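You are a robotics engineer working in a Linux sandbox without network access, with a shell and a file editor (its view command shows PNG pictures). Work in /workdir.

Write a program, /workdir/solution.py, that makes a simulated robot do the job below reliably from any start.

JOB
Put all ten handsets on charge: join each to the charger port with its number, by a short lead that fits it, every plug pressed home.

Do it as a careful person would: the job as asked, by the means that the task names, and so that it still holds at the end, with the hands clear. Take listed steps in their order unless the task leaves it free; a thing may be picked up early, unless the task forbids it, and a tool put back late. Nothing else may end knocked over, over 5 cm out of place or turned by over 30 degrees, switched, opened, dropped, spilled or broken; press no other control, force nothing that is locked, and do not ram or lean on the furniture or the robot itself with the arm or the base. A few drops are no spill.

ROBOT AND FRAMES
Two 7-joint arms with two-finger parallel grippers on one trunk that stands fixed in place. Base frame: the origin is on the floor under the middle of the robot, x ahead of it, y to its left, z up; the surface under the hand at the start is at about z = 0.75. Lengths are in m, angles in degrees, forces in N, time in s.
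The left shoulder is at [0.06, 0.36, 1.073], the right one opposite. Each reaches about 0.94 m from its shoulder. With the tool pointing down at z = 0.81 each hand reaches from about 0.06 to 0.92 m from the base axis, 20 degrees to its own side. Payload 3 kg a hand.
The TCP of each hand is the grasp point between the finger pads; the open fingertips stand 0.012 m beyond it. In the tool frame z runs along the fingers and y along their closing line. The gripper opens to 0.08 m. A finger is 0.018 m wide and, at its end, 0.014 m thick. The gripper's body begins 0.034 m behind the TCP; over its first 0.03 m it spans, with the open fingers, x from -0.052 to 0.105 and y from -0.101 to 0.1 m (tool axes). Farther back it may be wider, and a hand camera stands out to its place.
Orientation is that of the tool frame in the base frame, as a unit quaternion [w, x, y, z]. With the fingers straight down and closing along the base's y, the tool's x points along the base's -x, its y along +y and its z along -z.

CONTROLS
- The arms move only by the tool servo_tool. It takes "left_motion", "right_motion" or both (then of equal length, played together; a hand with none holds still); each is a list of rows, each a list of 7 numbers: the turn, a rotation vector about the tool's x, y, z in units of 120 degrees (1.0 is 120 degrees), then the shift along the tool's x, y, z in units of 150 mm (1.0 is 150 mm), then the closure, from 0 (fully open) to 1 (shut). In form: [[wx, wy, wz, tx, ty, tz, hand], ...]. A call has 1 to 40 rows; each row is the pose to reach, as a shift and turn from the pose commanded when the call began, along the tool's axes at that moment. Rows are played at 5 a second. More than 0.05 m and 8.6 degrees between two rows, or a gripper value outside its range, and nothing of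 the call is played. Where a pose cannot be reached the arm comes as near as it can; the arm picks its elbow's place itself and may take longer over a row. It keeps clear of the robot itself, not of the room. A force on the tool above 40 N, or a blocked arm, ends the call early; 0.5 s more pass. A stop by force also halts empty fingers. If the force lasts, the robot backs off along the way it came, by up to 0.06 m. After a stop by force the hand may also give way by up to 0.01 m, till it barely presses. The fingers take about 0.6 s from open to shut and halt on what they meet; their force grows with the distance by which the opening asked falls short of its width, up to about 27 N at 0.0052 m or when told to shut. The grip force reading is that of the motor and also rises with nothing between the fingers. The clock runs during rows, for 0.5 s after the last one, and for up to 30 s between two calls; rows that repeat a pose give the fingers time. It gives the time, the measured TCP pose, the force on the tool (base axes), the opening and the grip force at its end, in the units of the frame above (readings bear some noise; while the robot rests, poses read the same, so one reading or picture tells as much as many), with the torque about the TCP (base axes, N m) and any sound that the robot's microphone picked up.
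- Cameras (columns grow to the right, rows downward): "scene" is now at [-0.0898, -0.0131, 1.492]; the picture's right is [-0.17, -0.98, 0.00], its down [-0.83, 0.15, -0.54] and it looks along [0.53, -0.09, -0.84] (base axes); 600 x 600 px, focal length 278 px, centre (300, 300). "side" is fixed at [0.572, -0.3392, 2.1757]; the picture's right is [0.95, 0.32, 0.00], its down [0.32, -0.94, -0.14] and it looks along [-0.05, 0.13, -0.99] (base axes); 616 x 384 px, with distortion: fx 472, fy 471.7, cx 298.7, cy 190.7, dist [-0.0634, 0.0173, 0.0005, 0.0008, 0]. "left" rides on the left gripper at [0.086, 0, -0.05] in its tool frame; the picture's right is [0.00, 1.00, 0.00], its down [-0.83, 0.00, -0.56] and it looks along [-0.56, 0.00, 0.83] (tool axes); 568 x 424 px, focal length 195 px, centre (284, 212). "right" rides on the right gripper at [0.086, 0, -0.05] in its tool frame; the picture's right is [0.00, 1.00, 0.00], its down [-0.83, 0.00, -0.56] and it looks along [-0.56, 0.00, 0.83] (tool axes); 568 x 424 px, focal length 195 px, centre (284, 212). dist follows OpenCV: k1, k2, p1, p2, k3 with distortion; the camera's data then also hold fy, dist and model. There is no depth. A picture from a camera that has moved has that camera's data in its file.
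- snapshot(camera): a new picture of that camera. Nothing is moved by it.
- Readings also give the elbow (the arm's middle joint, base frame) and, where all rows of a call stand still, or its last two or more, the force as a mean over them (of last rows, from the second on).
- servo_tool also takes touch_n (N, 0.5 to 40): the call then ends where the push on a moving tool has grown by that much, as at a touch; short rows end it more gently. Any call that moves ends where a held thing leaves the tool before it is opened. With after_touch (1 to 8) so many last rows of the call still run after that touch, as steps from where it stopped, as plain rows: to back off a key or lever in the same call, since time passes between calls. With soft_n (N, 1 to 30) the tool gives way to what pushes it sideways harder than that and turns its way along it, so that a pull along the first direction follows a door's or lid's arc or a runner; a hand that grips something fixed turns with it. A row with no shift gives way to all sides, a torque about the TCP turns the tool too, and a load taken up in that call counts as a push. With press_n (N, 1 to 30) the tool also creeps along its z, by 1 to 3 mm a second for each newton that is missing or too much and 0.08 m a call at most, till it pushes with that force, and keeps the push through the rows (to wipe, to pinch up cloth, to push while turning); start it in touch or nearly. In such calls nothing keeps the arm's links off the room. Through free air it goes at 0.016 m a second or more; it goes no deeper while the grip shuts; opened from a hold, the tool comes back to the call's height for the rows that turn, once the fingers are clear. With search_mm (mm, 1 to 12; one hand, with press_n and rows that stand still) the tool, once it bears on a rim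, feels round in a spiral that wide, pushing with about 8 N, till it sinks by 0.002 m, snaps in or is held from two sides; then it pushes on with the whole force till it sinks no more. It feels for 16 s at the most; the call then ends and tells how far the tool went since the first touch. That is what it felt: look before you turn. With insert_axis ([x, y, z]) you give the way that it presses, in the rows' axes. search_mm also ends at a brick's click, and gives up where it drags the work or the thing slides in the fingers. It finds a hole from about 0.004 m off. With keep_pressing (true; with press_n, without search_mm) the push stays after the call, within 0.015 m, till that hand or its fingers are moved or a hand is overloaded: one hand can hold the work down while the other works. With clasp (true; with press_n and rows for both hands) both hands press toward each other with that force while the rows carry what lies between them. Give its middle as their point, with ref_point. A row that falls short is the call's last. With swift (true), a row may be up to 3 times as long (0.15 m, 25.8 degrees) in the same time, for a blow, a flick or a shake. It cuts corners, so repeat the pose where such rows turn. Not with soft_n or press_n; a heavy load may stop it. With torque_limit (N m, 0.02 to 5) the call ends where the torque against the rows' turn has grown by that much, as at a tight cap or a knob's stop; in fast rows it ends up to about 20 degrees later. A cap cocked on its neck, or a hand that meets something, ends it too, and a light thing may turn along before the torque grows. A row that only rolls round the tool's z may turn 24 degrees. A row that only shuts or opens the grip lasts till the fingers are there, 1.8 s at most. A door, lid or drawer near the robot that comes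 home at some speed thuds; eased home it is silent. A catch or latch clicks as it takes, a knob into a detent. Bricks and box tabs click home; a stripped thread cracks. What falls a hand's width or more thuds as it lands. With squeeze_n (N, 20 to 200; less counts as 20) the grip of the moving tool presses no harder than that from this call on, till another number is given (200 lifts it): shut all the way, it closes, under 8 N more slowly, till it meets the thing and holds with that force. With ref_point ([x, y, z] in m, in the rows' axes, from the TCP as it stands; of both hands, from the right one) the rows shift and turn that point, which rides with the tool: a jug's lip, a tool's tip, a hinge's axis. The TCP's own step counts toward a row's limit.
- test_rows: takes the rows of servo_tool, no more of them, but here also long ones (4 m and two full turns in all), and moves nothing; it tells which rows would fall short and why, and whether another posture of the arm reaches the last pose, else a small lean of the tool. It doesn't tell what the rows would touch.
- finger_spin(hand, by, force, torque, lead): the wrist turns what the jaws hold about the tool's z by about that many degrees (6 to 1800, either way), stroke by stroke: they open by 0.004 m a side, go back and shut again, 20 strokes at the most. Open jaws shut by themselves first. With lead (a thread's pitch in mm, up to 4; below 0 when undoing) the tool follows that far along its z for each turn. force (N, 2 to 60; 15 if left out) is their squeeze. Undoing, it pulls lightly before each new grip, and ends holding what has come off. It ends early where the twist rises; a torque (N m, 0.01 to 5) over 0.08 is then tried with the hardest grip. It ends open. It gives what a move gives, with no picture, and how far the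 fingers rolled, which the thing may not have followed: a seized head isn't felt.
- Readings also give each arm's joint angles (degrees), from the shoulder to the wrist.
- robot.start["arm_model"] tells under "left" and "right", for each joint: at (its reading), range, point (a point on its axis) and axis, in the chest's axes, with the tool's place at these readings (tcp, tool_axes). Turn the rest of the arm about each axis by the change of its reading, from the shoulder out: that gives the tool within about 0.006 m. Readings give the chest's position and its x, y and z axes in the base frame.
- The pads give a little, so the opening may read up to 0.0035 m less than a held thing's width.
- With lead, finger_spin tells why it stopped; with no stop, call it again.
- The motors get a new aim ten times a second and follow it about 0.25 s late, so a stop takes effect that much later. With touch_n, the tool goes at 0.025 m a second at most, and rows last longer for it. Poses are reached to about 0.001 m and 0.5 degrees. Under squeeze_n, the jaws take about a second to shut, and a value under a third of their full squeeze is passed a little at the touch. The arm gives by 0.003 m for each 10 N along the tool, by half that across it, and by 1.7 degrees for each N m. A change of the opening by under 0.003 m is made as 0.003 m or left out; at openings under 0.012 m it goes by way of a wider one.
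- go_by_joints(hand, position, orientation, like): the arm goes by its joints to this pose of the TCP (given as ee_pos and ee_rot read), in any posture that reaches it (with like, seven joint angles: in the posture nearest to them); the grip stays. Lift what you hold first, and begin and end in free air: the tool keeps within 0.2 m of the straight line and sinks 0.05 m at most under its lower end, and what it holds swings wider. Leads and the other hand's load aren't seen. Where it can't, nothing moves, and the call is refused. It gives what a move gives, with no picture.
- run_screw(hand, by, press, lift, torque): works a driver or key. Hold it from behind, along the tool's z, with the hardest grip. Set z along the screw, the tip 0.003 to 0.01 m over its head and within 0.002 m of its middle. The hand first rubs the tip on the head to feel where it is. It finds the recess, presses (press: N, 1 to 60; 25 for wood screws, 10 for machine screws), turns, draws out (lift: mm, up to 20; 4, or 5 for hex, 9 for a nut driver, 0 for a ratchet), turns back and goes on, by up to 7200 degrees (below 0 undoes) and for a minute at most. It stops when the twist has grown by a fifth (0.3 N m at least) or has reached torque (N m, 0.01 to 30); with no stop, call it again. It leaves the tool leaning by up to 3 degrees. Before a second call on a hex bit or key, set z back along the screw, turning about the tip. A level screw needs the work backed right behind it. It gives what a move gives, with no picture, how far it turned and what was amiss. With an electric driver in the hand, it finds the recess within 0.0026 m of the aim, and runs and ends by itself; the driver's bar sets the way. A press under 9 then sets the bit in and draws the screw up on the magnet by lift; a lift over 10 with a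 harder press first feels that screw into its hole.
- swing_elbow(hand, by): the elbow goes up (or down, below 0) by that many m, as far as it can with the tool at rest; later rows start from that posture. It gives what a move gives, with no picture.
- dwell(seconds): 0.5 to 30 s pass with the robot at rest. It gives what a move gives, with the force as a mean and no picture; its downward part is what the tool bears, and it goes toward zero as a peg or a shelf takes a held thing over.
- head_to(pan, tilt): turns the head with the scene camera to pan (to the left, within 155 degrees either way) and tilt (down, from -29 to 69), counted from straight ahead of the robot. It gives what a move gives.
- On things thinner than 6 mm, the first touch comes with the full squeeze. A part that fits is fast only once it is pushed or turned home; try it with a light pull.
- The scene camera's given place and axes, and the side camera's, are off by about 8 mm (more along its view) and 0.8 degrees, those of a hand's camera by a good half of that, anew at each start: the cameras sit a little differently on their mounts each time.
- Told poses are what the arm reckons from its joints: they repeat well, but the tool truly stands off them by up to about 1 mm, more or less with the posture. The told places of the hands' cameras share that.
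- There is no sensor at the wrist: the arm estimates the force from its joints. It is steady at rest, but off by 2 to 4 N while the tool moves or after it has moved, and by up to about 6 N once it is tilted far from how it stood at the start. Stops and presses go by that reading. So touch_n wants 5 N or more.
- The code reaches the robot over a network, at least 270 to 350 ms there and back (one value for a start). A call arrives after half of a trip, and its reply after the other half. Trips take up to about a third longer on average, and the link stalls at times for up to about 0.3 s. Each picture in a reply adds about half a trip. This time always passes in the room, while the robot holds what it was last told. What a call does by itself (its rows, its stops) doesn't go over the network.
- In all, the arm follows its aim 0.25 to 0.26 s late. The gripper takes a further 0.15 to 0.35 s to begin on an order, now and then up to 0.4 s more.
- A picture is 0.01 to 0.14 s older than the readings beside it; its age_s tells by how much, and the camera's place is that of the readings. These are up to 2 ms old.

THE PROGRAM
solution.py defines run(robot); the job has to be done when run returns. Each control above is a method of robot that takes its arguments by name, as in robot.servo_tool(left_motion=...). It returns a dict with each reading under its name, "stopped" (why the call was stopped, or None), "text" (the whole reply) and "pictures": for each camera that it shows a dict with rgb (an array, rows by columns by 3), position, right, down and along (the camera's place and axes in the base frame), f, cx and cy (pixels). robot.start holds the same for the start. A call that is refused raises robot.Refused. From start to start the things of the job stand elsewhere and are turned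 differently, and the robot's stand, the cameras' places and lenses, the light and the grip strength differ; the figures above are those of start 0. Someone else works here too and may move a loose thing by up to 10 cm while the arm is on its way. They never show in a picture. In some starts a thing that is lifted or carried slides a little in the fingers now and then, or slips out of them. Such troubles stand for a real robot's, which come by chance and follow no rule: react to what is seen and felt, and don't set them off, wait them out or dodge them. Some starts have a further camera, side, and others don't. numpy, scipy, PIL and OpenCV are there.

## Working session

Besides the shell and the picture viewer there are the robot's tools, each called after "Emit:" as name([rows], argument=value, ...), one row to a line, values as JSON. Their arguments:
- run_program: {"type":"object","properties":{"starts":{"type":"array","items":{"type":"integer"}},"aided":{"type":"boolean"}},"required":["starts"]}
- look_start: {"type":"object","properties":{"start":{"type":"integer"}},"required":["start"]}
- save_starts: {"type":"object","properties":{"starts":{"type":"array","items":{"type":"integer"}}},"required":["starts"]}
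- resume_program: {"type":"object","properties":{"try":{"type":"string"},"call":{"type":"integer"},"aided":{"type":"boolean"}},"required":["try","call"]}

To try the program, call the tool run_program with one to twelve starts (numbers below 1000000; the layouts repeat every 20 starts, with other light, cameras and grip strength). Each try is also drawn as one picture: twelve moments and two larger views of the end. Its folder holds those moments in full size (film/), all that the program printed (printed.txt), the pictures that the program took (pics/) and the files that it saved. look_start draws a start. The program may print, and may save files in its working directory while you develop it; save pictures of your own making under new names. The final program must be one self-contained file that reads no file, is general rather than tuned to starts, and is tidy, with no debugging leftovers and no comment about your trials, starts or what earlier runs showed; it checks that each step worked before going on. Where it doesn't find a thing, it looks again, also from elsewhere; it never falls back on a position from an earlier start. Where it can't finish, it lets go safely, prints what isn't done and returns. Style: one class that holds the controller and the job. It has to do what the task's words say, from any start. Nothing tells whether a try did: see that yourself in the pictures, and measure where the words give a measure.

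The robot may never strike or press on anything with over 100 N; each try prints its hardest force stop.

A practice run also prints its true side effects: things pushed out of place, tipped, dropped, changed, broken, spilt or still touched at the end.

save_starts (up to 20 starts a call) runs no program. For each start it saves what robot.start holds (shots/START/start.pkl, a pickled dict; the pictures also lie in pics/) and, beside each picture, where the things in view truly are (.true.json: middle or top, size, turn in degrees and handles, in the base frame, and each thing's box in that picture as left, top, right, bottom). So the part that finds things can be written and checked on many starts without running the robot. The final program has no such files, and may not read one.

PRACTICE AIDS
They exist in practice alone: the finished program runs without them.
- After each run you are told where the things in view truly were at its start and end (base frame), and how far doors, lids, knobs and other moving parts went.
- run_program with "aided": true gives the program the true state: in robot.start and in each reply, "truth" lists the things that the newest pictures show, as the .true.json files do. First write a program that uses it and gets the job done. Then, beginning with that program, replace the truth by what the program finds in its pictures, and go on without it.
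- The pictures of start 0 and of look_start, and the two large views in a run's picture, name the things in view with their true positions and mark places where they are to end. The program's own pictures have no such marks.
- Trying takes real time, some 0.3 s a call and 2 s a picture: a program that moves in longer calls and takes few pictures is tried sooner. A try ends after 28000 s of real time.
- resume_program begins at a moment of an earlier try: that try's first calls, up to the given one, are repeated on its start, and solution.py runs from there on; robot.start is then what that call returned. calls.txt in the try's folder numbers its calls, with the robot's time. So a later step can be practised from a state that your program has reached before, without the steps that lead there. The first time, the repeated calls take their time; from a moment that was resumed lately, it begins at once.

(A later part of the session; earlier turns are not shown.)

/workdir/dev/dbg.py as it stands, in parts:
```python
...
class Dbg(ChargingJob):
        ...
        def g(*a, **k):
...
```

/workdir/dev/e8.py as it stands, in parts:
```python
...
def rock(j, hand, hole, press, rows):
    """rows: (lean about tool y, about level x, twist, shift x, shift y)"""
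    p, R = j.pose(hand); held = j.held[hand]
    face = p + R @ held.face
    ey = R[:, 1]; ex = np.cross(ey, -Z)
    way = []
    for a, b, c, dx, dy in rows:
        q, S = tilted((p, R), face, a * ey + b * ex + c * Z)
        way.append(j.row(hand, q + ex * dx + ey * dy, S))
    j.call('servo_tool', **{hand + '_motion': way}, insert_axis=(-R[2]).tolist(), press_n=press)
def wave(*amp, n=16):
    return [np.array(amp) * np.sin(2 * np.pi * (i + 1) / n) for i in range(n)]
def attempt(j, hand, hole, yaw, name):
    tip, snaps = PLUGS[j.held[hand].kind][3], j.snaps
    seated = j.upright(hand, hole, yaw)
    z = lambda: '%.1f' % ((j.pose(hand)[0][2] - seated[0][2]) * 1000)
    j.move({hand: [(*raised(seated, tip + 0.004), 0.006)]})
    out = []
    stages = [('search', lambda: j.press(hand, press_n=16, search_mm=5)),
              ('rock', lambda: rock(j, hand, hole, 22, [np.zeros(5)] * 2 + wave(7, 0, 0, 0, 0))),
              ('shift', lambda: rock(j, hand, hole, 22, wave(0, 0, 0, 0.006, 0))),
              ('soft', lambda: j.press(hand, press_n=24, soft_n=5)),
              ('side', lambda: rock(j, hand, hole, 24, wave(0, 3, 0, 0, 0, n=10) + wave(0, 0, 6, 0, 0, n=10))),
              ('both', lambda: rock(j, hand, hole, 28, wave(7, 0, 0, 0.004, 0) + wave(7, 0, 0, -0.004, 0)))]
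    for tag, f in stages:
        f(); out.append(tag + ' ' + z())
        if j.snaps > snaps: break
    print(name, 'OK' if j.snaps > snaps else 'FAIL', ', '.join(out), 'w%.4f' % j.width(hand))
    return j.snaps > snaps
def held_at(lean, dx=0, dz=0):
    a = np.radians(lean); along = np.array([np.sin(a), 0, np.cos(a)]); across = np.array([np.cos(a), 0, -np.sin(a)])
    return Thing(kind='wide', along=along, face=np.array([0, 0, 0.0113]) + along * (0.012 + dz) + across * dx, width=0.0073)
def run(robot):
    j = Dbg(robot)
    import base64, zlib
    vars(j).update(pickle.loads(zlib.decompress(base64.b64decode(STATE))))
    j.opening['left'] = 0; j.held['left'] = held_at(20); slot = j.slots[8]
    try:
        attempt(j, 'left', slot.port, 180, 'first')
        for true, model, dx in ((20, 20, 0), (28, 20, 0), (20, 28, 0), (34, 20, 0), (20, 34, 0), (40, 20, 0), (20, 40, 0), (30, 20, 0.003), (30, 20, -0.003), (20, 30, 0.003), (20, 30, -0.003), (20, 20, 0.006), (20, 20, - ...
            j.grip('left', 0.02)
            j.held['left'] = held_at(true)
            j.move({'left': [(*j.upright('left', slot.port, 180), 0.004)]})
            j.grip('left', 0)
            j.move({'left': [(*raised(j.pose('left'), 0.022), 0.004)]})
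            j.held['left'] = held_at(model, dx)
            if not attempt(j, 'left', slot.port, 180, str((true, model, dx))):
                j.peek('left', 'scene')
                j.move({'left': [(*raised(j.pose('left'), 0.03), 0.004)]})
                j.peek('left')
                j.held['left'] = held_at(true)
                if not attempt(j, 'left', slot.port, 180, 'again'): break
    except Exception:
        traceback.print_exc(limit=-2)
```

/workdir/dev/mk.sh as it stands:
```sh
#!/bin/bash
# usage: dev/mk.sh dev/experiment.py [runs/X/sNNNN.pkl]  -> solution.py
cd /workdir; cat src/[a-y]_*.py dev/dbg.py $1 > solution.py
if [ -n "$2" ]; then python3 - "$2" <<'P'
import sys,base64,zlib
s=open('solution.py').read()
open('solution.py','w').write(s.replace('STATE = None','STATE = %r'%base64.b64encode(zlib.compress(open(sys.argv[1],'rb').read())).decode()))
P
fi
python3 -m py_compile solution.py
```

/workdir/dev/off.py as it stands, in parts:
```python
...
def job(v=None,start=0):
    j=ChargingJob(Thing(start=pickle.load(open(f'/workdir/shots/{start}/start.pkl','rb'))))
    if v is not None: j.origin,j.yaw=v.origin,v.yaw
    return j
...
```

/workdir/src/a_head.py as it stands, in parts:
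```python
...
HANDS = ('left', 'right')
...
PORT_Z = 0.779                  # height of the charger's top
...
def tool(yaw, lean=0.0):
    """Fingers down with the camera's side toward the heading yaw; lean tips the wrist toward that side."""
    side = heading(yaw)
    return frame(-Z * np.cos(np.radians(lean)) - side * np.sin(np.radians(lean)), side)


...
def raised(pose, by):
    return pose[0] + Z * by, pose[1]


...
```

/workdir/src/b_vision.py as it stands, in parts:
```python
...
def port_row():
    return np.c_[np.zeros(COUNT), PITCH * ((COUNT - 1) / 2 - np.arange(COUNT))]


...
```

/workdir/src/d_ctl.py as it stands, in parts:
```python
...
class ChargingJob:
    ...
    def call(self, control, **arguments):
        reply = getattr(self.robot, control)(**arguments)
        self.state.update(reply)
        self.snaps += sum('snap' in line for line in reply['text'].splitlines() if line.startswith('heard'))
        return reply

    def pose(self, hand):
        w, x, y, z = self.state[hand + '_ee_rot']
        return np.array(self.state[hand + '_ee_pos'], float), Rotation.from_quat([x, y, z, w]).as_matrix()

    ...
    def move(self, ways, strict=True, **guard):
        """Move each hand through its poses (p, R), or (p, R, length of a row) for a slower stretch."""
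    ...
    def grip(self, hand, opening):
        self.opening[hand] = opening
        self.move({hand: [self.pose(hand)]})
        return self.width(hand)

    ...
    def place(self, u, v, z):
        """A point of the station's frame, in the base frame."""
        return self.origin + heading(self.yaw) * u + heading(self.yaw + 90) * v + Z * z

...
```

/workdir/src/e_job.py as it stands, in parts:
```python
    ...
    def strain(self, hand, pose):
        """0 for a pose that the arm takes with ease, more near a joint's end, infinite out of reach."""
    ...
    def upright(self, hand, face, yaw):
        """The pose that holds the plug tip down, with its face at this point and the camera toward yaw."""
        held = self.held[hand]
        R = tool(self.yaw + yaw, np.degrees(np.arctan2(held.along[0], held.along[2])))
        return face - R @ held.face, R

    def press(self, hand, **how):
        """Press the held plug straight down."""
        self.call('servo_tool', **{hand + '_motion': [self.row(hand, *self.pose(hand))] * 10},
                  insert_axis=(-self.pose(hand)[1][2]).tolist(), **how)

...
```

```bash
cd /workdir; cut -c1-260 runs/023_start4/log.txt | sed 's/ q=\[[^]]*\]//' | head -70
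```

```text
#1 t=164.6 r=2 servo left_=2 | p=[0.4282, -0.2866, 0.8145] w=0.0073 F=[1.5, 0.5, 2.3] 
#2 t=173.6 r=18 servo left_=10 press=16 searc=5 | p=[0.4279, -0.2856, 0.8004] w=0.0073 F=[-0.1, -0.4, 2.2] STOP  10 (left hand): sank the left : [-0.0008, 0.0008, -0.0077] heard: snap
#3 t=175.4 r=20 servo left_=1 | p=[0.4278, -0.2855, 0.8003] w=0.0202 F=[-0.6, 0.0, 1.3] 
#4 t=176.4 r=21 servo left_=1 | p=[0.4281, -0.2865, 0.8014] w=0.0202 F=[-0.5, 0.3, 1.0] 
#5 t=177.9 r=23 servo left_=1 | p=[0.428, -0.2865, 0.8014] w=0.0073 F=[-0.6, 0.7, 1.2] 
#6 t=179.9 r=27 servo left_=6 | p=[0.4286, -0.2866, 0.8236] w=0.0073 F=[-0.1, -1.6, 0.3]  heard: pop
#7 t=181.2 r=29 servo left_=2 | p=[0.4282, -0.2865, 0.8146] w=0.0073 F=[0.7, 0.1, 0.6] 
#8 t=191.0 r=47 servo left_=10 press=16 searc=5 | p=[0.4263, -0.2856, 0.8035] w=0.0073 F=[1.6, -1.0, 1.1] STOP  10 (left hand): sank the left : [-0.002, 0.0008, -0.0055]
#9 t=195.4 r=55 servo left_=18 press=22 | p=[0.4276, -0.2862, 0.8001] w=0.0073 F=[0.6, 7.2, 20.4]  heard: snap
#10 t=197.5 r=59 servo left_=1 | p=[0.4275, -0.2861, 0.8001] w=0.0202 F=[-0.7, 0.5, 0.6] 
#11 t=198.5 r=60 servo left_=1 | p=[0.4264, -0.2862, 0.7931] w=0.0201 F=[3.5, 2.6, 8.3] 
#12 t=200.1 r=63 servo left_=1 | p=[0.4259, -0.2864, 0.7932] w=0.0075 F=[2.6, 4.8, 9.1] 
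#13 t=202.1 r=67 servo left_=6 | p=[0.4251, -0.2863, 0.8117] w=0.0075 F=[0.0, 0.1, 1.8]  heard: pop
#14 t=203.2 r=69 servo left_=1 | p=[0.4273, -0.2869, 0.815] w=0.0075 F=[0.5, -0.1, -0.2] 
#15 t=210.7 r=86 servo left_=10 press=16 searc=5 | p=[0.4288, -0.2859, 0.7981] w=0.0075 F=[0.5, -0.2, 1.8] STOP  10 (left hand): sank the left : [-0.0002, 0.0005, -0.0024]
#16 t=215.1 r=95 servo left_=18 press=22 | p=[0.4276, -0.2862, 0.7928] w=0.0075 F=[-5.8, 7.9, 20.7]  heard: snap
#17 t=217.4 r=98 servo left_=1 | p=[0.4276, -0.286, 0.7929] w=0.0196 F=[-0.2, 0.2, 0.3] 
#18 t=218.8 r=100 servo left_=3 | p=[0.4283, -0.287, 0.7925] w=0.0197 F=[-1.4, 0.8, 5.8] 
#19 t=220.0 r=102 servo left_=1 | p=[0.4288, -0.286, 0.7927] w=0.0075 F=[-2.5, 1.4, 6.2] 
#20 t=222.0 r=106 servo left_=6 | p=[0.4299, -0.2862, 0.8124] w=0.0075 F=[1.0, 0.6, -0.2]  heard: pop
#21 t=223.2 r=108 servo left_=2 | p=[0.4271, -0.2862, 0.8146] w=0.0075 F=[1.4, 0.9, 1.2] 
#22 t=232.1 r=123 servo left_=10 press=16 searc=5 | p=[0.4251, -0.2862, 0.7958] w=0.0075 F=[2.1, 1.0, 3.9] STOP  10 (left hand): sank the left : [-0.0014, 0.0006, -0.0047]
#23 t=236.6 r=132 servo left_=18 press=22 | p=[0.4254, -0.2863, 0.7932] w=0.0075 F=[-0.9, 8.2, 22.5]  heard: snap
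#24 t=238.4 r=134 servo left_=1 | p=[0.4254, -0.2861, 0.7932] w=0.0196 F=[0.9, 0.9, 2.4] 
#25 t=239.7 r=136 servo left_=2 | p=[0.4248, -0.2876, 0.7932] w=0.0189 F=[-0.2, 4.9, 9.0] 
#26 t=241.1 r=137 servo left_=1 | p=[0.4249, -0.2864, 0.7932] w=0.0077 F=[-1.1, 5.0, 9.7] 
#27 t=243.2 r=141 servo left_=6 | p=[0.425, -0.2869, 0.8122] w=0.0075 F=[0.8, 0.7, 1.0]  heard: pop
#28 t=244.5 r=143 servo left_=2 | p=[0.4291, -0.287, 0.8147] w=0.0075 F=[1.3, 1.0, 0.2] 
#29 t=256.2 r=159 servo left_=10 press=16 searc=5 | p=[0.4295, -0.2864, 0.7978] w=0.0075 F=[-0.4, 1.6, 2.4] STOP  10 (left hand): sank the left : [0.0011, 0.0003, -0.0043]
#30 t=259.6 r=164 servo left_=18 press=22 | p=[0.4279, -0.2866, 0.793] w=0.0077 F=[2.1, 1.9, 1.5] STOP  13 (left hand): the force on the tool passed its limit at 40 N (the readings are from after the stop) heard: snap
#31 t=261.0 r=166 servo left_=1 | p=[0.4277, -0.2867, 0.7931] w=0.0196 F=[0.8, 1.2, 1.1] 
#32 t=262.4 r=168 servo left_=3 | p=[0.4286, -0.2869, 0.8011] w=0.0196 F=[1.1, 1.3, 0.7] 
#33 t=264.0 r=169 servo left_=1 | p=[0.4284, -0.2866, 0.8009] w=0.0073 F=[1.3, 3.1, 0.8] 
#34 t=266.1 r=171 servo left_=6 | p=[0.4286, -0.2868, 0.8242] w=0.0073 F=[0.2, 0.1, 1.2]  heard: pop
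#35 t=267.4 r=173 servo left_=2 | p=[0.4258, -0.2864, 0.8123] w=0.0073 F=[0.9, -0.2, 2.8] 
#36 t=285.0 r=198 servo left_=10 press=16 searc=5 | p=[0.4205, -0.285, 0.8029] w=0.0073 F=[0.1, -7.3, 8.5]  the left : [-0.0053, 0.0015, -0.0043]
#37 t=289.5 r=208 servo left_=18 press=22 | p=[0.4228, -0.2851, 0.8004] w=0.0075 F=[0.1, -2.9, 20.8] 
#38 t=293.5 r=216 servo left_=16 press=22 | p=[0.4229, -0.2851, 0.8001] w=0.0073 F=[2.7, -6.4, 19.4] 
#39 t=296.3 r=222 servo left_=10 press=24 soft_=5 | p=[0.4229, -0.2853, 0.7999] w=0.0073 F=[2.0, -2.7, 23.4] 
#40 t=301.1 r=233 servo left_=20 press=24 | p=[0.423, -0.2852, 0.7987] w=0.0075 F=[1.7, -4.1, 23.7] 
#41 t=308.4 r=249 servo left_=32 press=28 | p=[0.4228, -0.2853, 0.7963] w=0.0073 F=[3.4, -3.2, 27.7]  heard: snap
#42 t=310.2 r=252 servo left_=1 | p=[0.4227, -0.2853, 0.7964] w=0.0202 F=[1.0, -0.2, 1.9] 
#43 t=311.4 r=254 servo left_=2 | p=[0.4221, -0.2848, 0.7934] w=0.0206 F=[-1.8, -0.9, 17.6] 
#44 t=313.0 r=257 servo left_=1 | p=[0.4222, -0.2859, 0.7932] w=0.0075 F=[-2.0, -1.4, 16.3] 
#45 t=315.1 r=261 servo left_=6 | p=[0.4236, -0.2821, 0.8062] w=0.0075 F=[0.9, -0.4, 1.5]  heard: pop
#46 t=316.5 r=264 servo left_=3 | p=[0.4286, -0.2866, 0.8146] w=0.0075 F=[0.5, 0.2, 0.7] 
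#47 t=329.0 r=289 servo left_=10 press=16 searc=5 | p=[0.4297, -0.2861, 0.8008] w=0.0075 F=[0.8, 0.6, 1.1] STOP  10 (left hand): sank the left : [0.0012, 0.0009, -0.0042]
#48 t=333.4 r=298 servo left_=18 press=22 | p=[0.4302, -0.2865, 0.799] w=0.0077 F=[-5.1, 10.7, 23.2] 
#49 t=337.4 r=308 servo left_=16 press=22 | p=[0.4304, -0.2865, 0.7988] w=0.0077 F=[-4.0, 8.6, 19.2] 
#50 t=340.3 r=314 servo left_=10 press=24 soft_=5 | p=[0.4302, -0.2861, 0.7987] w=0.0075 F=[-0.6, 4.4, 23.7] 
#51 t=345.1 r=325 servo left_=20 press=24 | p=[0.4301, -0.2861, 0.7978] w=0.0077 F=[-1.8, 5.5, 23.4] 
#52 t=352.3 r=343 servo left_=32 press=28 | p=[0.4271, -0.2865, 0.7925] w=0.0075 F=[-5.9, 6.9, 26.2] 
#53 t=352.3 r=344 snaps camer=left 
#54 t=352.3 r=346 snaps camer=scene 
#55 t=355.7 r=353 servo left_=8 | p=[0.4291, -0.2842, 0.807] w=0.0075 F=[0.5, 0.1, -0.6] 
#56 t=355.7 r=354 snaps camer=left 
#57 t=357.7 r=358 servo left_=3 | p=[0.4247, -0.287, 0.8137] w=0.0075 F=[1.1, -0.6, 0.0] 
#58 t=366.8 r=379 servo left_=10 press=16 searc=5 | p=[0.4199, -0.2857, 0.7935] w=0.0075 F=[1.5, -0.4, 3.2] STOP  10 (left hand): sank the left : [-0.005, 0.0014, -0.003]
#59 t=371.3 r=390 servo left_=18 press=22 | p=[0.4201, -0.2861, 0.7931] w=0.0075 F=[-1.2, 8.1, 22.0] 
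#60 t=375.3 r=399 servo left_=16 press=22 | p=[0.4203, -0.2862, 0.7931] w=0.0075 F=[-1.4, 8.3, 20.4] 
#61 t=378.1 r=405 servo left_=10 press=24 soft_=5 | p=[0.4202, -0.2862, 0.7931] w=0.0075 F=[0.9, 5.7, 23.3] 
#62 t=382.9 r=415 servo left_=20 press=24 | p=[0.4203, -0.2858, 0.7931] w=0.0077 F=[2.4, 5.5, 24.0] 
#63 t=390.2 r=430 servo left_=32 press=28 | p=[0.4201, -0.2862, 0.7931] w=0.0075 F=[1.2, 7.0, 29.5] 
```

```bash
cd /workdir; ls runs/023_start4/pics runs/023_start4/film; python3 - <<'P'
import glob,cv2,numpy as np
G=sorted(glob.glob('/workdir/runs/023_start4/pics/*left.png'),key=lambda g:int(g.split('/')[-1].split('_')[0]))[-2:]
ims=[cv2.resize(cv2.imread(g)[130:370,164:404],None,fx=2.5,fy=2.5,interpolation=cv2.INTER_CUBIC) for g in G]
cv2.imwrite('/workdir/tmp/m.png',np.hstack(ims))
P
```

```text
runs/023_start4/film:
00_0s.png
01_20s.png
02_46s.png
03_70s.png
04_97s.png
05_115s.png
06_148s.png
07_174s.png
08_215s.png
09_260s.png
10_352s.png
11_390s.png

runs/023_start4/pics:
160_left.json
160_left.png
161_scene.json
161_scene.png
163_left.json
163_left.png
```

View /workdir/tmp/m.png

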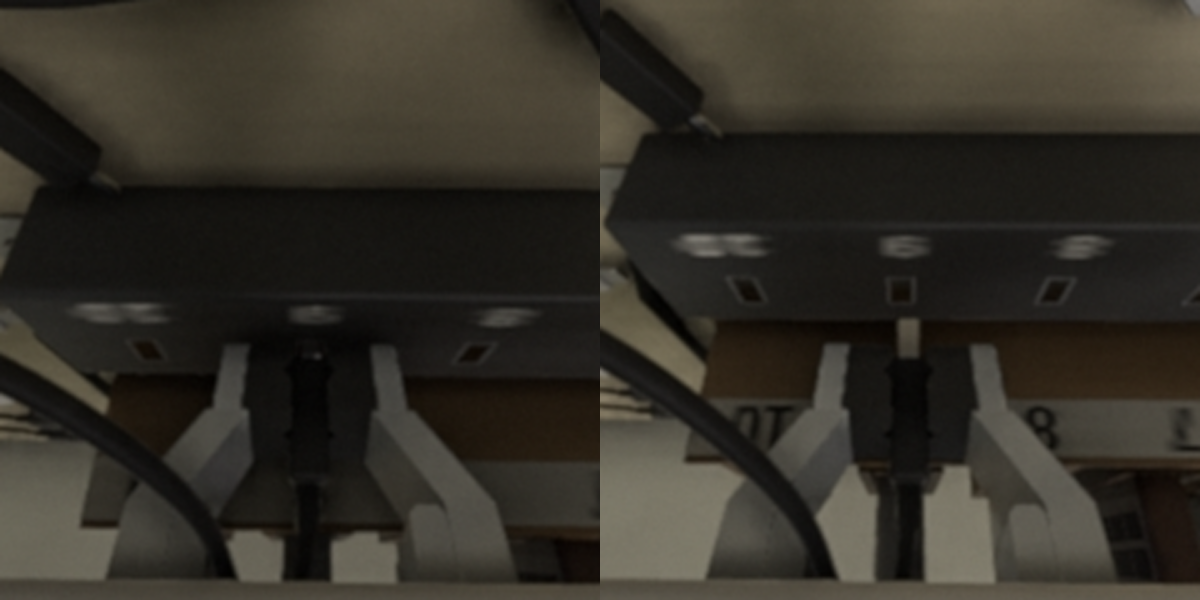

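```bash
cd /workdir; python3 - <<'P'
s=open('dev/e8.py').read()
s=s.replace("""    j.call('servo_tool', **{hand + '_motion': way}, insert_axis=(-R[2]).tolist(), press_n=press)""","""    r = j.call('servo_tool', **{hand + '_motion': way}, insert_axis=(-R[2]).tolist(), press_n=press)
    if not r['stopped']: j.move({hand: [raised(j.pose(hand), press * 0.0004)]})""")
a=s.index("    stages = ["); b=s.index("    for tag, f in")
s=s[:a]+"""    stages = [('search', lambda: j.press(hand, press_n=20, search_mm=5)),
              ('rock', lambda: rock(j, hand, hole, 20, [np.zeros(5)] * 2 + wave(6, 0, 0, 0, 0, n=12))),
              ('ROCK', lambda: rock(j, hand, hole, 20, [np.zeros(5)] * 2 + wave(12, 0, 0, 0, 0, n=20))),
              ('side', lambda: rock(j, hand, hole, 24, [np.zeros(5)] * 2 + wave(0, 3, 0, 0, 0, n=10) + wave(0, 0, 6, 0, 0, n=10)))]
"""+s[b:]
s=s.replace("""            j.grip('left', 0.02)
""","""            j.grip('left', 0.02)
            j.move({'left': [raised(j.pose('left'), 0.008)]})
""")
s=s.replace("((20, 20, 0), (28, 20, 0), (20, 28, 0), (34, 20, 0), (20, 34, 0), (40, 20, 0), (20, 40, 0), (30, 20, 0.003), (30, 20, -0.003), (20, 30, 0.003), (20, 30, -0.003), (20, 20, 0.006), (20, 20, -0.006))","((20, 20, 0), (28, 20, 0), (20, 28, 0), (34, 20, 0), (20, 34, 0), (30, 20, 0.003), (30, 20, -0.003), (20, 30, 0.003), (20, 30, -0.003), (20, 20, 0.006), (20, 20, -0.006), (40, 20, 0), (20, 40, 0))")
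open('dev/e8.py','w').write(s)
P
dev/mk.sh dev/e8.py runs/022_start4/s0026.pkl
```

```text
(no output)
```

Emit:
resume_program(try="022_start4", call=73)

```text
start 4: the program ran to its end; ended at 253 s after 27 calls; force stops 0; side effects: cs lead1 a is still touched; picture: runs/024_start4/film.png
truly, at the start (base frame, m): short white lead middle [0.648, 0.159, 0.752]; wide white plug middle [0.627, 0.072, 0.754], turned -90.0 degrees; narrow white plug middle [0.669, 0.072, 0.753], turned 93.0 degrees; short black lead middle [0.333, -0.407, 0.752]; wide black plug middle [0.287, -0.329, 0.754], turned 107.0 degrees; round-pin black plug middle [0.327, -0.317, 0.754], turned -75.0 degrees; short white lead middle [0.469, 0.213, 0.752]; wide white plug middle [0.458, 0.124, 0.754], turned -84.0 degrees; narrow white plug middle [0.5, 0.129, 0.753], turned 99.0 degrees; short white lead middle [0.27, 0.164, 0.752]; wide white plug middle [0.289, 0.077, 0.754], turned -64.0 degrees; narrow white plug middle [0.327, 0.095, 0.753], turned 119.0 degrees; short black lead middle [0.626, -0.52, 0.753]; wide black plug middle [0.615, -0.429, 0.754], turned 84.0 degrees; round-pin black plug middle [0.657, -0.436, 0.754], turned -16.0 degrees; short white lead middle [0.59, -0.52, 0.753]
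truly, at the end (base frame, m): short white lead middle [0.648, 0.159, 0.752]; wide white plug middle [0.627, 0.072, 0.754], turned -90.0 degrees; narrow white plug middle [0.669, 0.072, 0.753], turned 93.0 degrees; short black lead middle [0.357, -0.303, 0.77]; wide black plug middle [0.422, -0.286, 0.792], turned 90.0 degrees; short white lead middle [0.469, 0.213, 0.752]; wide white plug middle [0.458, 0.124, 0.754], turned -84.0 degrees; narrow white plug middle [0.5, 0.129, 0.753], turned 99.0 degrees; short white lead middle [0.27, 0.164, 0.752]; wide white plug middle [0.289, 0.077, 0.754], turned -64.0 degrees; short black lead middle [0.626, -0.52, 0.753]; wide black plug middle [0.615, -0.429, 0.754], turned 84.0 degrees; round-pin black plug middle [0.657, -0.436, 0.754], turned -16.0 degrees; short white lead middle [0.59, -0.52, 0.753]; wide white plug middle [0.532, -0.454, 0.754], turned 42.0 degrees; narrow white plug middle [0.566, -0.433, 0.753], turned 8.0 degrees
first OK search -0.5 w0.0073
(20, 20, 0) FAIL search 11.0, rock 10.0, ROCK 9.8, side 9.7 w0.0070
again FAIL search 10.1, rock 6.9, ROCK 4.4, side 3.5 w0.0071
```

```bash
cd /workdir; cut -c1-260 runs/024_start4/log.txt | sed 's/ q=\[[^]]*\]//' | head -70;  python3 - <<'P'
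import glob,cv2,numpy as np
G=sorted(glob.glob('/workdir/runs/024_start4/pics/*left.png'),key=lambda g:int(g.split('/')[-1].split('_')[0]))[-2:]
ims=[cv2.resize(cv2.imread(g)[130:370,164:404],None,fx=2.,fy=2.,interpolation=cv2.INTER_CUBIC) for g in G]
cv2.imwrite('/workdir/tmp/m.png',np.hstack(ims))
P
```

```text
#1 t=164.7 r=2 servo left_=2 | p=[0.429, -0.2869, 0.8141] w=0.0073 F=[0.7, 0.4, 1.2] 
#2 t=170.6 r=14 servo left_=10 press=20 searc=5 | p=[0.428, -0.2861, 0.8011] w=0.0073 F=[0.6, 0.8, 4.2] STOP  10 (left hand): sank the left : [-0.0007, -0.0001, -0.0076] heard: snap
#3 t=172.4 r=19 servo left_=1 | p=[0.4279, -0.2861, 0.8011] w=0.0202 F=[0.8, 0.0, 3.1] 
#4 t=173.4 r=21 servo left_=1 | p=[0.4282, -0.2861, 0.8086] w=0.0202 F=[0.2, 0.2, 0.6] 
#5 t=174.6 r=23 servo left_=2 | p=[0.4276, -0.2873, 0.8019] w=0.0202 F=[0.1, 0.7, 2.2] 
#6 t=176.0 r=25 servo left_=1 | p=[0.429, -0.2865, 0.802] w=0.0073 F=[0.0, 1.8, 1.9] 
#7 t=178.2 r=29 servo left_=6 | p=[0.428, -0.2875, 0.8244] w=0.0068 F=[0.6, -0.6, 1.1]  heard: pop
#8 t=179.4 r=31 servo left_=2 | p=[0.4277, -0.2878, 0.8239] w=0.0066 F=[-1.1, -0.4, 16.2] 
#9 t=197.9 r=70 servo left_=10 press=20 searc=5 | p=[0.4202, -0.2861, 0.8126] w=0.0068 F=[1.0, 1.9, 3.0] STOP  10 (left hand): sank the left : [-0.0075, 0.0022, -0.0112]
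#10 t=201.5 r=77 servo left_=14 press=20 | p=[0.4183, -0.2878, 0.8113] w=0.0070 F=[-5.9, 6.0, 21.3] 
#11 t=202.6 r=78 servo left_=1 | p=[0.4187, -0.2875, 0.8116] w=0.0070 F=[-4.0, -0.1, 6.8] 
#12 t=208.0 r=87 servo left_=22 press=20 | p=[0.4184, -0.2882, 0.811] w=0.0071 F=[-6.9, 5.4, 23.1] 
#13 t=209.0 r=89 servo left_=1 | p=[0.4188, -0.2877, 0.8114] w=0.0071 F=[-5.1, 1.8, 9.5] 
#14 t=214.2 r=98 servo left_=22 press=24 | p=[0.4178, -0.2882, 0.811] w=0.0071 F=[-7.8, 5.2, 24.0] 
#15 t=215.2 r=100 servo left_=1 | p=[0.4183, -0.2876, 0.8113] w=0.0070 F=[-4.1, 0.1, 8.0] 
#16 t=215.2 r=101 snaps camer=left 
#17 t=215.2 r=102 snaps camer=scene 
#18 t=218.6 r=106 servo left_=8 | p=[0.4209, -0.2859, 0.8387] w=0.0070 F=[1.7, 0.5, 0.3] 
#19 t=218.6 r=107 snaps camer=left 
#20 t=220.9 r=110 servo left_=5 | p=[0.4284, -0.2874, 0.8162] w=0.0070 F=[-0.1, 0.9, 5.1] 
#21 t=235.2 r=133 servo left_=10 press=20 searc=5 | p=[0.4176, -0.2851, 0.8117] w=0.0070 F=[3.8, -4.7, 7.9]  the left : [-0.0109, 0.0026, -0.0044]
#22 t=238.9 r=139 servo left_=14 press=20 | p=[0.4143, -0.2854, 0.8083] w=0.0071 F=[-2.0, 0.4, 18.9] 
#23 t=239.9 r=140 servo left_=1 | p=[0.4146, -0.285, 0.8085] w=0.0071 F=[-1.9, -2.7, 6.4] 
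#24 t=245.1 r=150 servo left_=22 press=20 | p=[0.4121, -0.2861, 0.8058] w=0.0071 F=[-9.0, 2.8, 22.3] 
#25 t=246.1 r=151 servo left_=1 | p=[0.4125, -0.2857, 0.806] w=0.0071 F=[-5.8, -3.7, 8.4] 
#26 t=251.3 r=160 servo left_=22 press=24 | p=[0.4127, -0.2857, 0.8049] w=0.0071 F=[-7.2, 2.6, 25.1] 
#27 t=252.4 r=162 servo left_=1 | p=[0.413, -0.2853, 0.8051] w=0.0071 F=[-3.6, -4.9, 7.7] 
```

View /workdir/tmp/m.png

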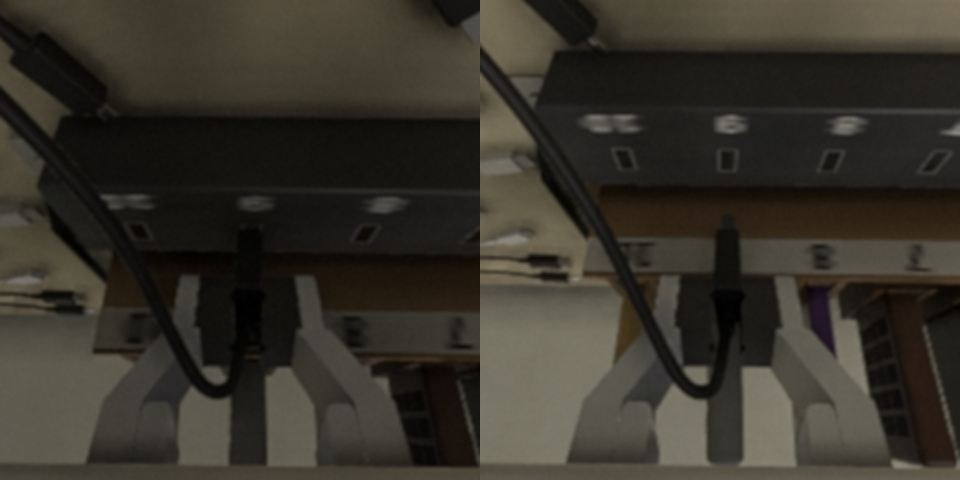

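```bash
cd /workdir; python3 - <<'P'
s=open('dev/e8.py').read()
s=s.replace("j.held['left'] = held_at(true)\n            j.move({'left': [(*j.upright","j.held['left'] = held_at(true, 0, -0.006)\n            j.move({'left': [(*j.upright")
s=s.replace("raised(j.pose('left'), 0.022)","raised(j.pose('left'), 0.034)")
s=s.replace("tip + 0.004), 0.006","tip + 0.006), 0.006")
open('dev/e8.py','w').write(s)
P
dev/mk.sh dev/e8.py runs/022_start4/s0026.pkl
```

```text
(no output)
```

Emit:
resume_program(try="022_start4", call=73)

```text
start 4: the program ran to its end; ended at 679 s after 198 calls; force stops 1, the hardest at 40 N; side effects: cs lead1 a is still touched; cs lead1 is still touched; picture: runs/025_start4/film.png
truly, at the start (base frame, m): short white lead middle [0.648, 0.159, 0.752]; wide white plug middle [0.627, 0.072, 0.754], turned -90.0 degrees; narrow white plug middle [0.669, 0.072, 0.753], turned 93.0 degrees; short black lead middle [0.333, -0.407, 0.752]; wide black plug middle [0.287, -0.329, 0.754], turned 107.0 degrees; round-pin black plug middle [0.327, -0.317, 0.754], turned -75.0 degrees; short white lead middle [0.469, 0.213, 0.752]; wide white plug middle [0.458, 0.124, 0.754], turned -84.0 degrees; narrow white plug middle [0.5, 0.129, 0.753], turned 99.0 degrees; short white lead middle [0.27, 0.164, 0.752]; wide white plug middle [0.289, 0.077, 0.754], turned -64.0 degrees; narrow white plug middle [0.327, 0.095, 0.753], turned 119.0 degrees; short black lead middle [0.626, -0.52, 0.753]; wide black plug middle [0.615, -0.429, 0.754], turned 84.0 degrees; round-pin black plug middle [0.657, -0.436, 0.754], turned -16.0 degrees; short white lead middle [0.59, -0.52, 0.753]
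truly, at the end (base frame, m): short white lead middle [0.648, 0.159, 0.752]; wide white plug middle [0.627, 0.072, 0.754], turned -90.0 degrees; narrow white plug middle [0.669, 0.072, 0.753], turned 93.0 degrees; short black lead middle [0.37, -0.303, 0.782]; wide black plug middle [0.433, -0.286, 0.798], turned 91.0 degrees; short white lead middle [0.469, 0.213, 0.752]; wide white plug middle [0.458, 0.124, 0.754], turned -84.0 degrees; narrow white plug middle [0.5, 0.129, 0.753], turned 99.0 degrees; short white lead middle [0.27, 0.164, 0.752]; wide white plug middle [0.289, 0.077, 0.754], turned -64.0 degrees; short black lead middle [0.626, -0.52, 0.753]; wide black plug middle [0.615, -0.429, 0.754], turned 84.0 degrees; round-pin black plug middle [0.657, -0.436, 0.754], turned -16.0 degrees; short white lead middle [0.59, -0.52, 0.753]; wide white plug middle [0.532, -0.454, 0.754], turned 42.0 degrees; narrow white plug middle [0.566, -0.433, 0.753], turned 8.0 degrees
first OK search -1.1 w0.0073
(20, 20, 0) OK search -5.5 w0.0075
(28, 20, 0) FAIL search 2.8, rock 2.6, ROCK 2.3, side 2.2 w0.0075
again OK search -6.3 w0.0075
(20, 28, 0) OK search -2.3, rock -5.9 w0.0075
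(34, 20, 0) FAIL search 2.5, rock 2.2, ROCK 2.1, side 1.8 w0.0075
again OK search -3.9, rock -6.6 w0.0075
(20, 34, 0) FAIL search -1.4, rock -1.9, ROCK -4.6, side -6.0 w0.0075
again OK search -7.1, rock -8.9 w0.0075
(30, 20, 0.003) OK search -0.9, rock -2.1, ROCK -7.2 w0.0075
(30, 20, -0.003) FAIL search 1.3, rock 0.6, ROCK 0.1, side -0.5 w0.0075
again OK search -4.3, rock -7.5 w0.0077
(20, 30, 0.003) FAIL search 1.5, rock 1.3, ROCK 0.9, side 0.6 w0.0075
again OK search -7.9 w0.0075
(20, 30, -0.003) OK search -0.2, rock -4.1 w0.0075
(20, 20, 0.006) OK search -5.1, rock -6.6 w0.0077
(20, 20, -0.006) OK search -6.1 w0.0075
(40, 20, 0) FAIL search 2.0, rock 1.5, ROCK 0.9, side 0.5 w0.0075
again OK search -6.5 w0.0075
(20, 40, 0) FAIL search -0.6, rock -2.6, ROCK -5.0, side -6.5 w0.0075
again FAIL search -1.1, rock -1.1, ROCK -1.5, side -1.8 w0.0077
```

```bash
cd /workdir; grep "searc=" runs/025_start4/log.txt | sed 's/ q=\[[^]]*\]//; s/servo left_=10 press=20 searc=5 //; s/ r=[0-9]*//' | cut -c1-200; grep -B1 "searc=" runs/025_start4/log.txt | grep -o "t=[0-9.]*" | paste - - | awk '{split($1,a,"=");split($2,b,"=");printf "%.1f ", b[2]-a[2]}'
```

```text
#2 t=169.9 | p=[0.4288, -0.2863, 0.8005] w=0.0073 F=[0.5, 1.6, 3.6] STOP  10 (left hand): sank the left : [-0.0002, 0.0, -0.007] heard: snap
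#9 t=184.7 | p=[0.428, -0.2861, 0.7961] w=0.0075 F=[0.0, -0.2, 0.8] STOP  10 (left hand): sank the left : [-0.0005, 0.0001, -0.0078] heard: snap
#16 t=200.9 | p=[0.4247, -0.2844, 0.8044] w=0.0075 F=[0.8, -0.9, 1.8] STOP  10 (left hand): sank the left : [-0.0039, 0.0023, -0.0001]
#28 t=228.1 | p=[0.4275, -0.286, 0.7947] w=0.0075 F=[-0.3, 1.6, 4.7] STOP  10 (left hand): sank the left : [0.0003, 0.0002, -0.0081] heard: snap
#35 t=248.6 | p=[0.4243, -0.2859, 0.7987] w=0.0075 F=[-0.8, 0.3, 2.6] STOP  10 (left hand): sank the left : [-0.0026, 0.0007, -0.0044]
#44 t=269.9 | p=[0.4243, -0.2849, 0.8041] w=0.0075 F=[0.1, 1.0, 3.2] STOP  10 (left hand): sank the left : [-0.0042, 0.0023, -0.0001]
#56 t=297.3 | p=[0.4254, -0.2861, 0.7965] w=0.0075 F=[1.3, 1.2, 4.3] STOP  10 (left hand): sank the left : [-0.0009, 0.0004, -0.005]
#65 t=324.0 | p=[0.4215, -0.2867, 0.799] w=0.0075 F=[1.0, 0.2, 2.6] STOP  10 (left hand): sank the left : [-0.0045, -0.0002, -0.0027]
#77 t=357.3 | p=[0.4293, -0.2859, 0.7945] w=0.0075 F=[0.3, 0.7, 0.8] STOP  10 (left hand): sank the left : [-0.0003, 0.0004, -0.0044]
#85 t=376.7 | p=[0.431, -0.2863, 0.8007] w=0.0075 F=[-0.6, 1.3, 0.3] STOP  10 (left hand): sank the left : [0.0, 0.0005, -0.004]
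#96 t=405.7 | p=[0.4241, -0.2856, 0.8029] w=0.0075 F=[0.2, 0.6, 1.7] STOP  10 (left hand): sank the left : [-0.0019, 0.0013, -0.001]
#108 t=439.4 | p=[0.427, -0.2866, 0.7965] w=0.0075 F=[0.7, 1.1, 3.2] STOP  10 (left hand): sank the left : [0.0008, 0.0006, -0.0052]
#117 t=461.4 | p=[0.4287, -0.285, 0.8023] w=0.0075 F=[-0.3, 0.5, 3.9] STOP  10 (left hand): sank the left : [-0.0009, 0.0024, -0.0002]
#129 t=490.2 | p=[0.4267, -0.286, 0.7937] w=0.0075 F=[-0.7, 0.0, 2.1] STOP  10 (left hand): sank the left : [-0.0016, 0.0001, -0.0087] heard: snap
#136 t=505.3 | p=[0.425, -0.2862, 0.8006] w=0.0075 F=[0.5, 0.5, 0.6] STOP  10 (left hand): sank the left : [0.0018, 0.001, -0.0055]
#145 t=531.4 | p=[0.4282, -0.2862, 0.7965] w=0.0077 F=[2.0, 1.2, 2.7] STOP  10 (left hand): sank the left : [-0.0067, 0.0008, -0.0079]
#154 t=563.8 | p=[0.4292, -0.2862, 0.7955] w=0.0075 F=[-0.4, 0.5, 3.8] STOP  10 (left hand): sank the left : [0.0071, 0.0015, -0.0096] heard: snap
#161 t=581.5 | p=[0.4249, -0.2856, 0.8036] w=0.0075 F=[1.4, 0.9, 2.7] STOP  10 (left hand): sank the left : [-0.0029, 0.0016, -0.0011]
#173 t=608.4 | p=[0.425, -0.2862, 0.7932] w=0.0075 F=[0.2, 0.5, 2.5] STOP  10 (left hand): sank the left : [-0.0007, 0.0003, -0.007] heard: snap
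#180 t=631.6 | p=[0.4205, -0.2862, 0.7991] w=0.0075 F=[2.0, 1.4, 4.0] STOP  10 (left hand): sank the left : [-0.0047, 0.0004, -0.0044]
#192 t=661.3 | p=[0.4281, -0.2858, 0.8005] w=0.0075 F=[-1.5, 1.3, 2.1] STOP  10 (left hand): sank the left : [-0.0004, 0.0012, -0.0012]
5.5 4.9 7.1 4.7 11.7 7.2 4.8 12.7 11.1 7.7 8.5 11.5 7.8 6.5 6.0 12.5 18.2 8.5 4.5 13.9 7.1 
```

```bash
cd /workdir; cp -r src tmp/src_c6; cat tmp/x5.py; cat > tmp/y1.py <<'E'
exec(open('/workdir/dev/off.py').read())
j=job()
a=np.radians(20); along=np.array([np.sin(a),0,np.cos(a)])
for x in (.432,.481,.53):
  for y in (-.103,-.153,-.203):
    j.origin=np.array([x,y,0]); j.yaw=0
    for hand in HANDS:
        j.held[hand]=Thing(kind='wide',face=np.array([0.0044,0,0.0225]),along=along)
        out=[]
        for _,v in port_row():
            ps=[j.upright(hand,j.place(*q),180) for q in ((0,v,PORT_Z),(0,v,PORT_Z+0.02),(-0.04,v+0.01,0.82),(-0.065,v+.085,0.925),(-0.09,v+0.16,1.03))]
            ps.append((ps[0][0]-ps[0][1][:,2]*0.14,ps[0][1]))
            out.append(''.join('X' if s==np.inf else '.' if s==0 else str(int(s*10)) for s in [j.strain(hand,p) for p in ps]))
        print(x,y,hand[0],' '.join(out))
E
python3 tmp/y1.py
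```

```text
exec(open('/workdir/dev/off.py').read())
j=job(None,0)
for hand in HANDS:
  j.held[hand]=Thing(kind='wide',face=np.array([0.004,0,0.0235]),along=np.array([np.sin(np.radians(20)),0,np.cos(np.radians(20))]))
  for x in (0.432,0.481,0.53):
    for y in (-0.103,-0.153,-0.203):
        j.origin=np.array([x,y,0]); out=[]
        for n in (1,5,8,9,10):
            v=port_row()[n-1][1]
            ps=[j.upright(hand,j.place(-0.09,v+0.16,1.03),180),j.upright(hand,j.place(-0.065,v+0.085,0.925),180),j.upright(hand,j.place(-0.04,v+0.01,0.82),180),j.upright(hand,j.place(0,v,0.779),180)]
            out.append('%d:'%n+'/'.join('%.1f'%j.strain(hand,p) for p in ps))
        f=posture(j.arms[hand],ps[-1])
        print(hand,x,y,' '.join(out),f and f[0].round())
print(j.arms['right'].limits.T)
0.432 -0.103 l ...XX. ...8X. ...38. ....4. ...... ...... ...... ...... ...... ......
0.432 -0.103 r ...... ...... ...... ...... .....2 8....7 X402.X XX28.X 5XXX.X XXXX4X
0.432 -0.153 l ...6X. ...17. ....3. ...... ...... ...... ...... ...... ...... ......
0.432 -0.153 r ...... ...... ...... 2....3 X0...8 X514.X XX2X.X 8XXX1X XXXX6X XXXXXX
0.432 -0.203 l ....6. ....1. ...... ...... ...... ...... ...... ...... ...... ......
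0.432 -0.203 r ...... .....0 5....5 X200.X X716.X XXXX.X XXXX2X XXXX7X XXXXXX XXXXXX
0.481 -0.103 l ...6X. ...17. ....3. ...... ...... ...... ...... ...... ...... ......
0.481 -0.103 r ...... ...... ...... ...... ...... .....0 .....4 ...1.8 ...6.X 237X.X
0.481 -0.153 l ...06. ....2. ...... ...... ...... ...... ...... ...... ...... ......
0.481 -0.153 r ...... ...... ...... ...... .....1 .....5 ...3.X 00.7.X 24XX0X 35XX4X
0.481 -0.203 l ....1. ...... ...... ...... ...... ...... ...... ...... ...... XX....
0.481 -0.203 r ...... ...... ...... .....3 .....7 ...4.X 12.8.X 34XX2X 45XX5X 45XX8X
0.53 -0.103 l ....3. ....0. ...... ...... ...... ...... ...... ...... ...... ......
0.53 -0.103 r ...... ...... ...... ...... ...... ...... ...... .....0 .....3 ..12.5
0.53 -0.153 l ...... ...... ...... ...... ...... ...... ...... ...... ...... ......
0.53 -0.153 r ...... ...... ...... ...... ...... ...... .....1 .....3 ..23.5 ..46.7
0.53 -0.203 l ...... ...... ...... ...... ...... ...... ...... ...... 5..... XXX..X
0.53 -0.203 r ...... ...... ...... ...... ...... .....2 ...1.4 ..34.6 ..46.7 ..4827
```

```bash
cd /workdir; grep "^#20[0-3] " runs/022_start1/log.txt | cut -c1-260; cat > tmp/y2.py <<'E'
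exec(open('/workdir/dev/off.py').read())
j=job(); j.origin=np.array([.432,-.153,0])
print(j.arms['right'].limits.T)
for yaw,lean in ((270,0),(270,30),(90,0),(180,0)):
  print('yaw',yaw,lean)
  for z in (1.2,1.15,1.09,1.0,0.9,0.8):
    print(z,' '.join(''.join('X' if s==np.inf else '.' if s==0 else str(int(s*10)) for s in [j.strain('right',(np.array([x,y,z]),tool(yaw,lean))) for y in np.arange(0.05,-0.56,-0.04)]) for x in (.29,.32,.35,.38)))
E
python3 tmp/y2.py
```

```text
#200 t=501.0 r=758 servo right=4 | p=[0.4782, -0.4822, 0.7833] w=0.0253 F=[0.4, -0.2, 0.6] q=[-5, 19, -9, 148, 12, 14, 61] 
#201 t=503.2 r=761 servo touch=14 right=7 | p=[0.4798, -0.4826, 0.7648] w=0.0253 F=[0.1, 1.1, 8.8] q=[-6, 23, -7, 147, 14, 11, 60] 
#202 t=504.6 r=763 servo right=1 | p=[0.4793, -0.4827, 0.7649] w=0.0150 F=[-2.3, 0.9, 9.0] q=[-6, 23, -7, 147, 14, 11, 60] 
#203 t=512.4 r=774 servo right=34 | p=[0.326, -0.1906, 1.0743] w=0.0150 F=[0.6, 0.2, -3.4] q=[45, -57, -26, 168, 7, 52, -7] STOP  31 (right hand): the arm was blocked
[[-164.  -99. -164.    6. -164.  -33. -209.]
 [ 164.   99.  164.  174.  164.  179.  119.]]
yaw 270 0
1.2 ................ ................ ................ ................
1.15 ................ ................ ................ ................
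1.09 ......1467776530 .......12444320. .........0110... ................
1.0 ....48XXXXXXXXXX ....058XXXXXXXX6 .....147XXXXX863 ......035677642.
0.9 ...4XXXXXXXXXXXX ...05XXXXXXXXXXX ....26XXXXXXXXX8 .....258XXXXXX74
0.8 ...38XXXXXXXXXXX ....4XXXXXXXXXXX ....15XXXXXXXXX7 .....147XXXXX863
yaw 270 30
1.2 ...............X ...............X ...............X ...............X
1.15 ....123431.....X ......000......X ...............X ...............X
1.09 ..158XXXXX851..X ...146888641...X ....0244431....X .......00......X
1.0 .27XXXXXXXXXX72X ..37XXXXXXXX73.X ...37XXXXXX73..X ....25677752...X
0.9 ..28XXXXXXXXXX7X ...4XXXXXXXXX83X ...15XXXXXXX84.X ....147XXX863..X
0.8 X...26XXXXXXXX50 X....36XXXXX851. .....035777641.. .......12331....
yaw 90 0
1.2 XXXXXXX81....... XXXXXXX6........ XXXXXXX4........ XXXXXX82........
1.15 XXXXXXX81....... XXXXXXX6........ XXXXXXX4........ XXXXXX82........
1.09 XXXXXXX867776530 XXXXXXX6244432.. XXXXXXX4.0110... XXXXXX82........
1.0 XXXXXXXXXXXXXXXX XXXXXXXXXXXXXXX6 XXXXXXX7XXXXX863 XXXXXX835677642.
0.9 XXXXXXXXXXXXXXXX XXXXXXXXXXXXXXXX XXXXXXXXXXXXXXX8 XXXXXXX8XXXXXX74
0.8 58XXXXXXXXXXXXXX 8XXXXXXXXXXXXXXX XXXXXXXXXXXXXXX7 XXXXXXX7XXXXX863
yaw 180 0
1.2 ................ ................ ................ ................
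1.15 ................ ................ ................ ................
1.09 ......1467776530 .......1244432.. .........0110... ................
1.0 ....48XXXXXXXXXX ....058XXXXXXXX6 .....147XXXXX863 ......035677642.
0.9 ...4XXXXXXXXXXXX ...05XXXXXXXXXXX ....26XXXXXXXXX8 .....258XXXXXX74
0.8 ...38XXXXXXXXXXX ....4XXXXXXXXXXX ....15XXXXXXXXX7 .....147XXXXX863
```

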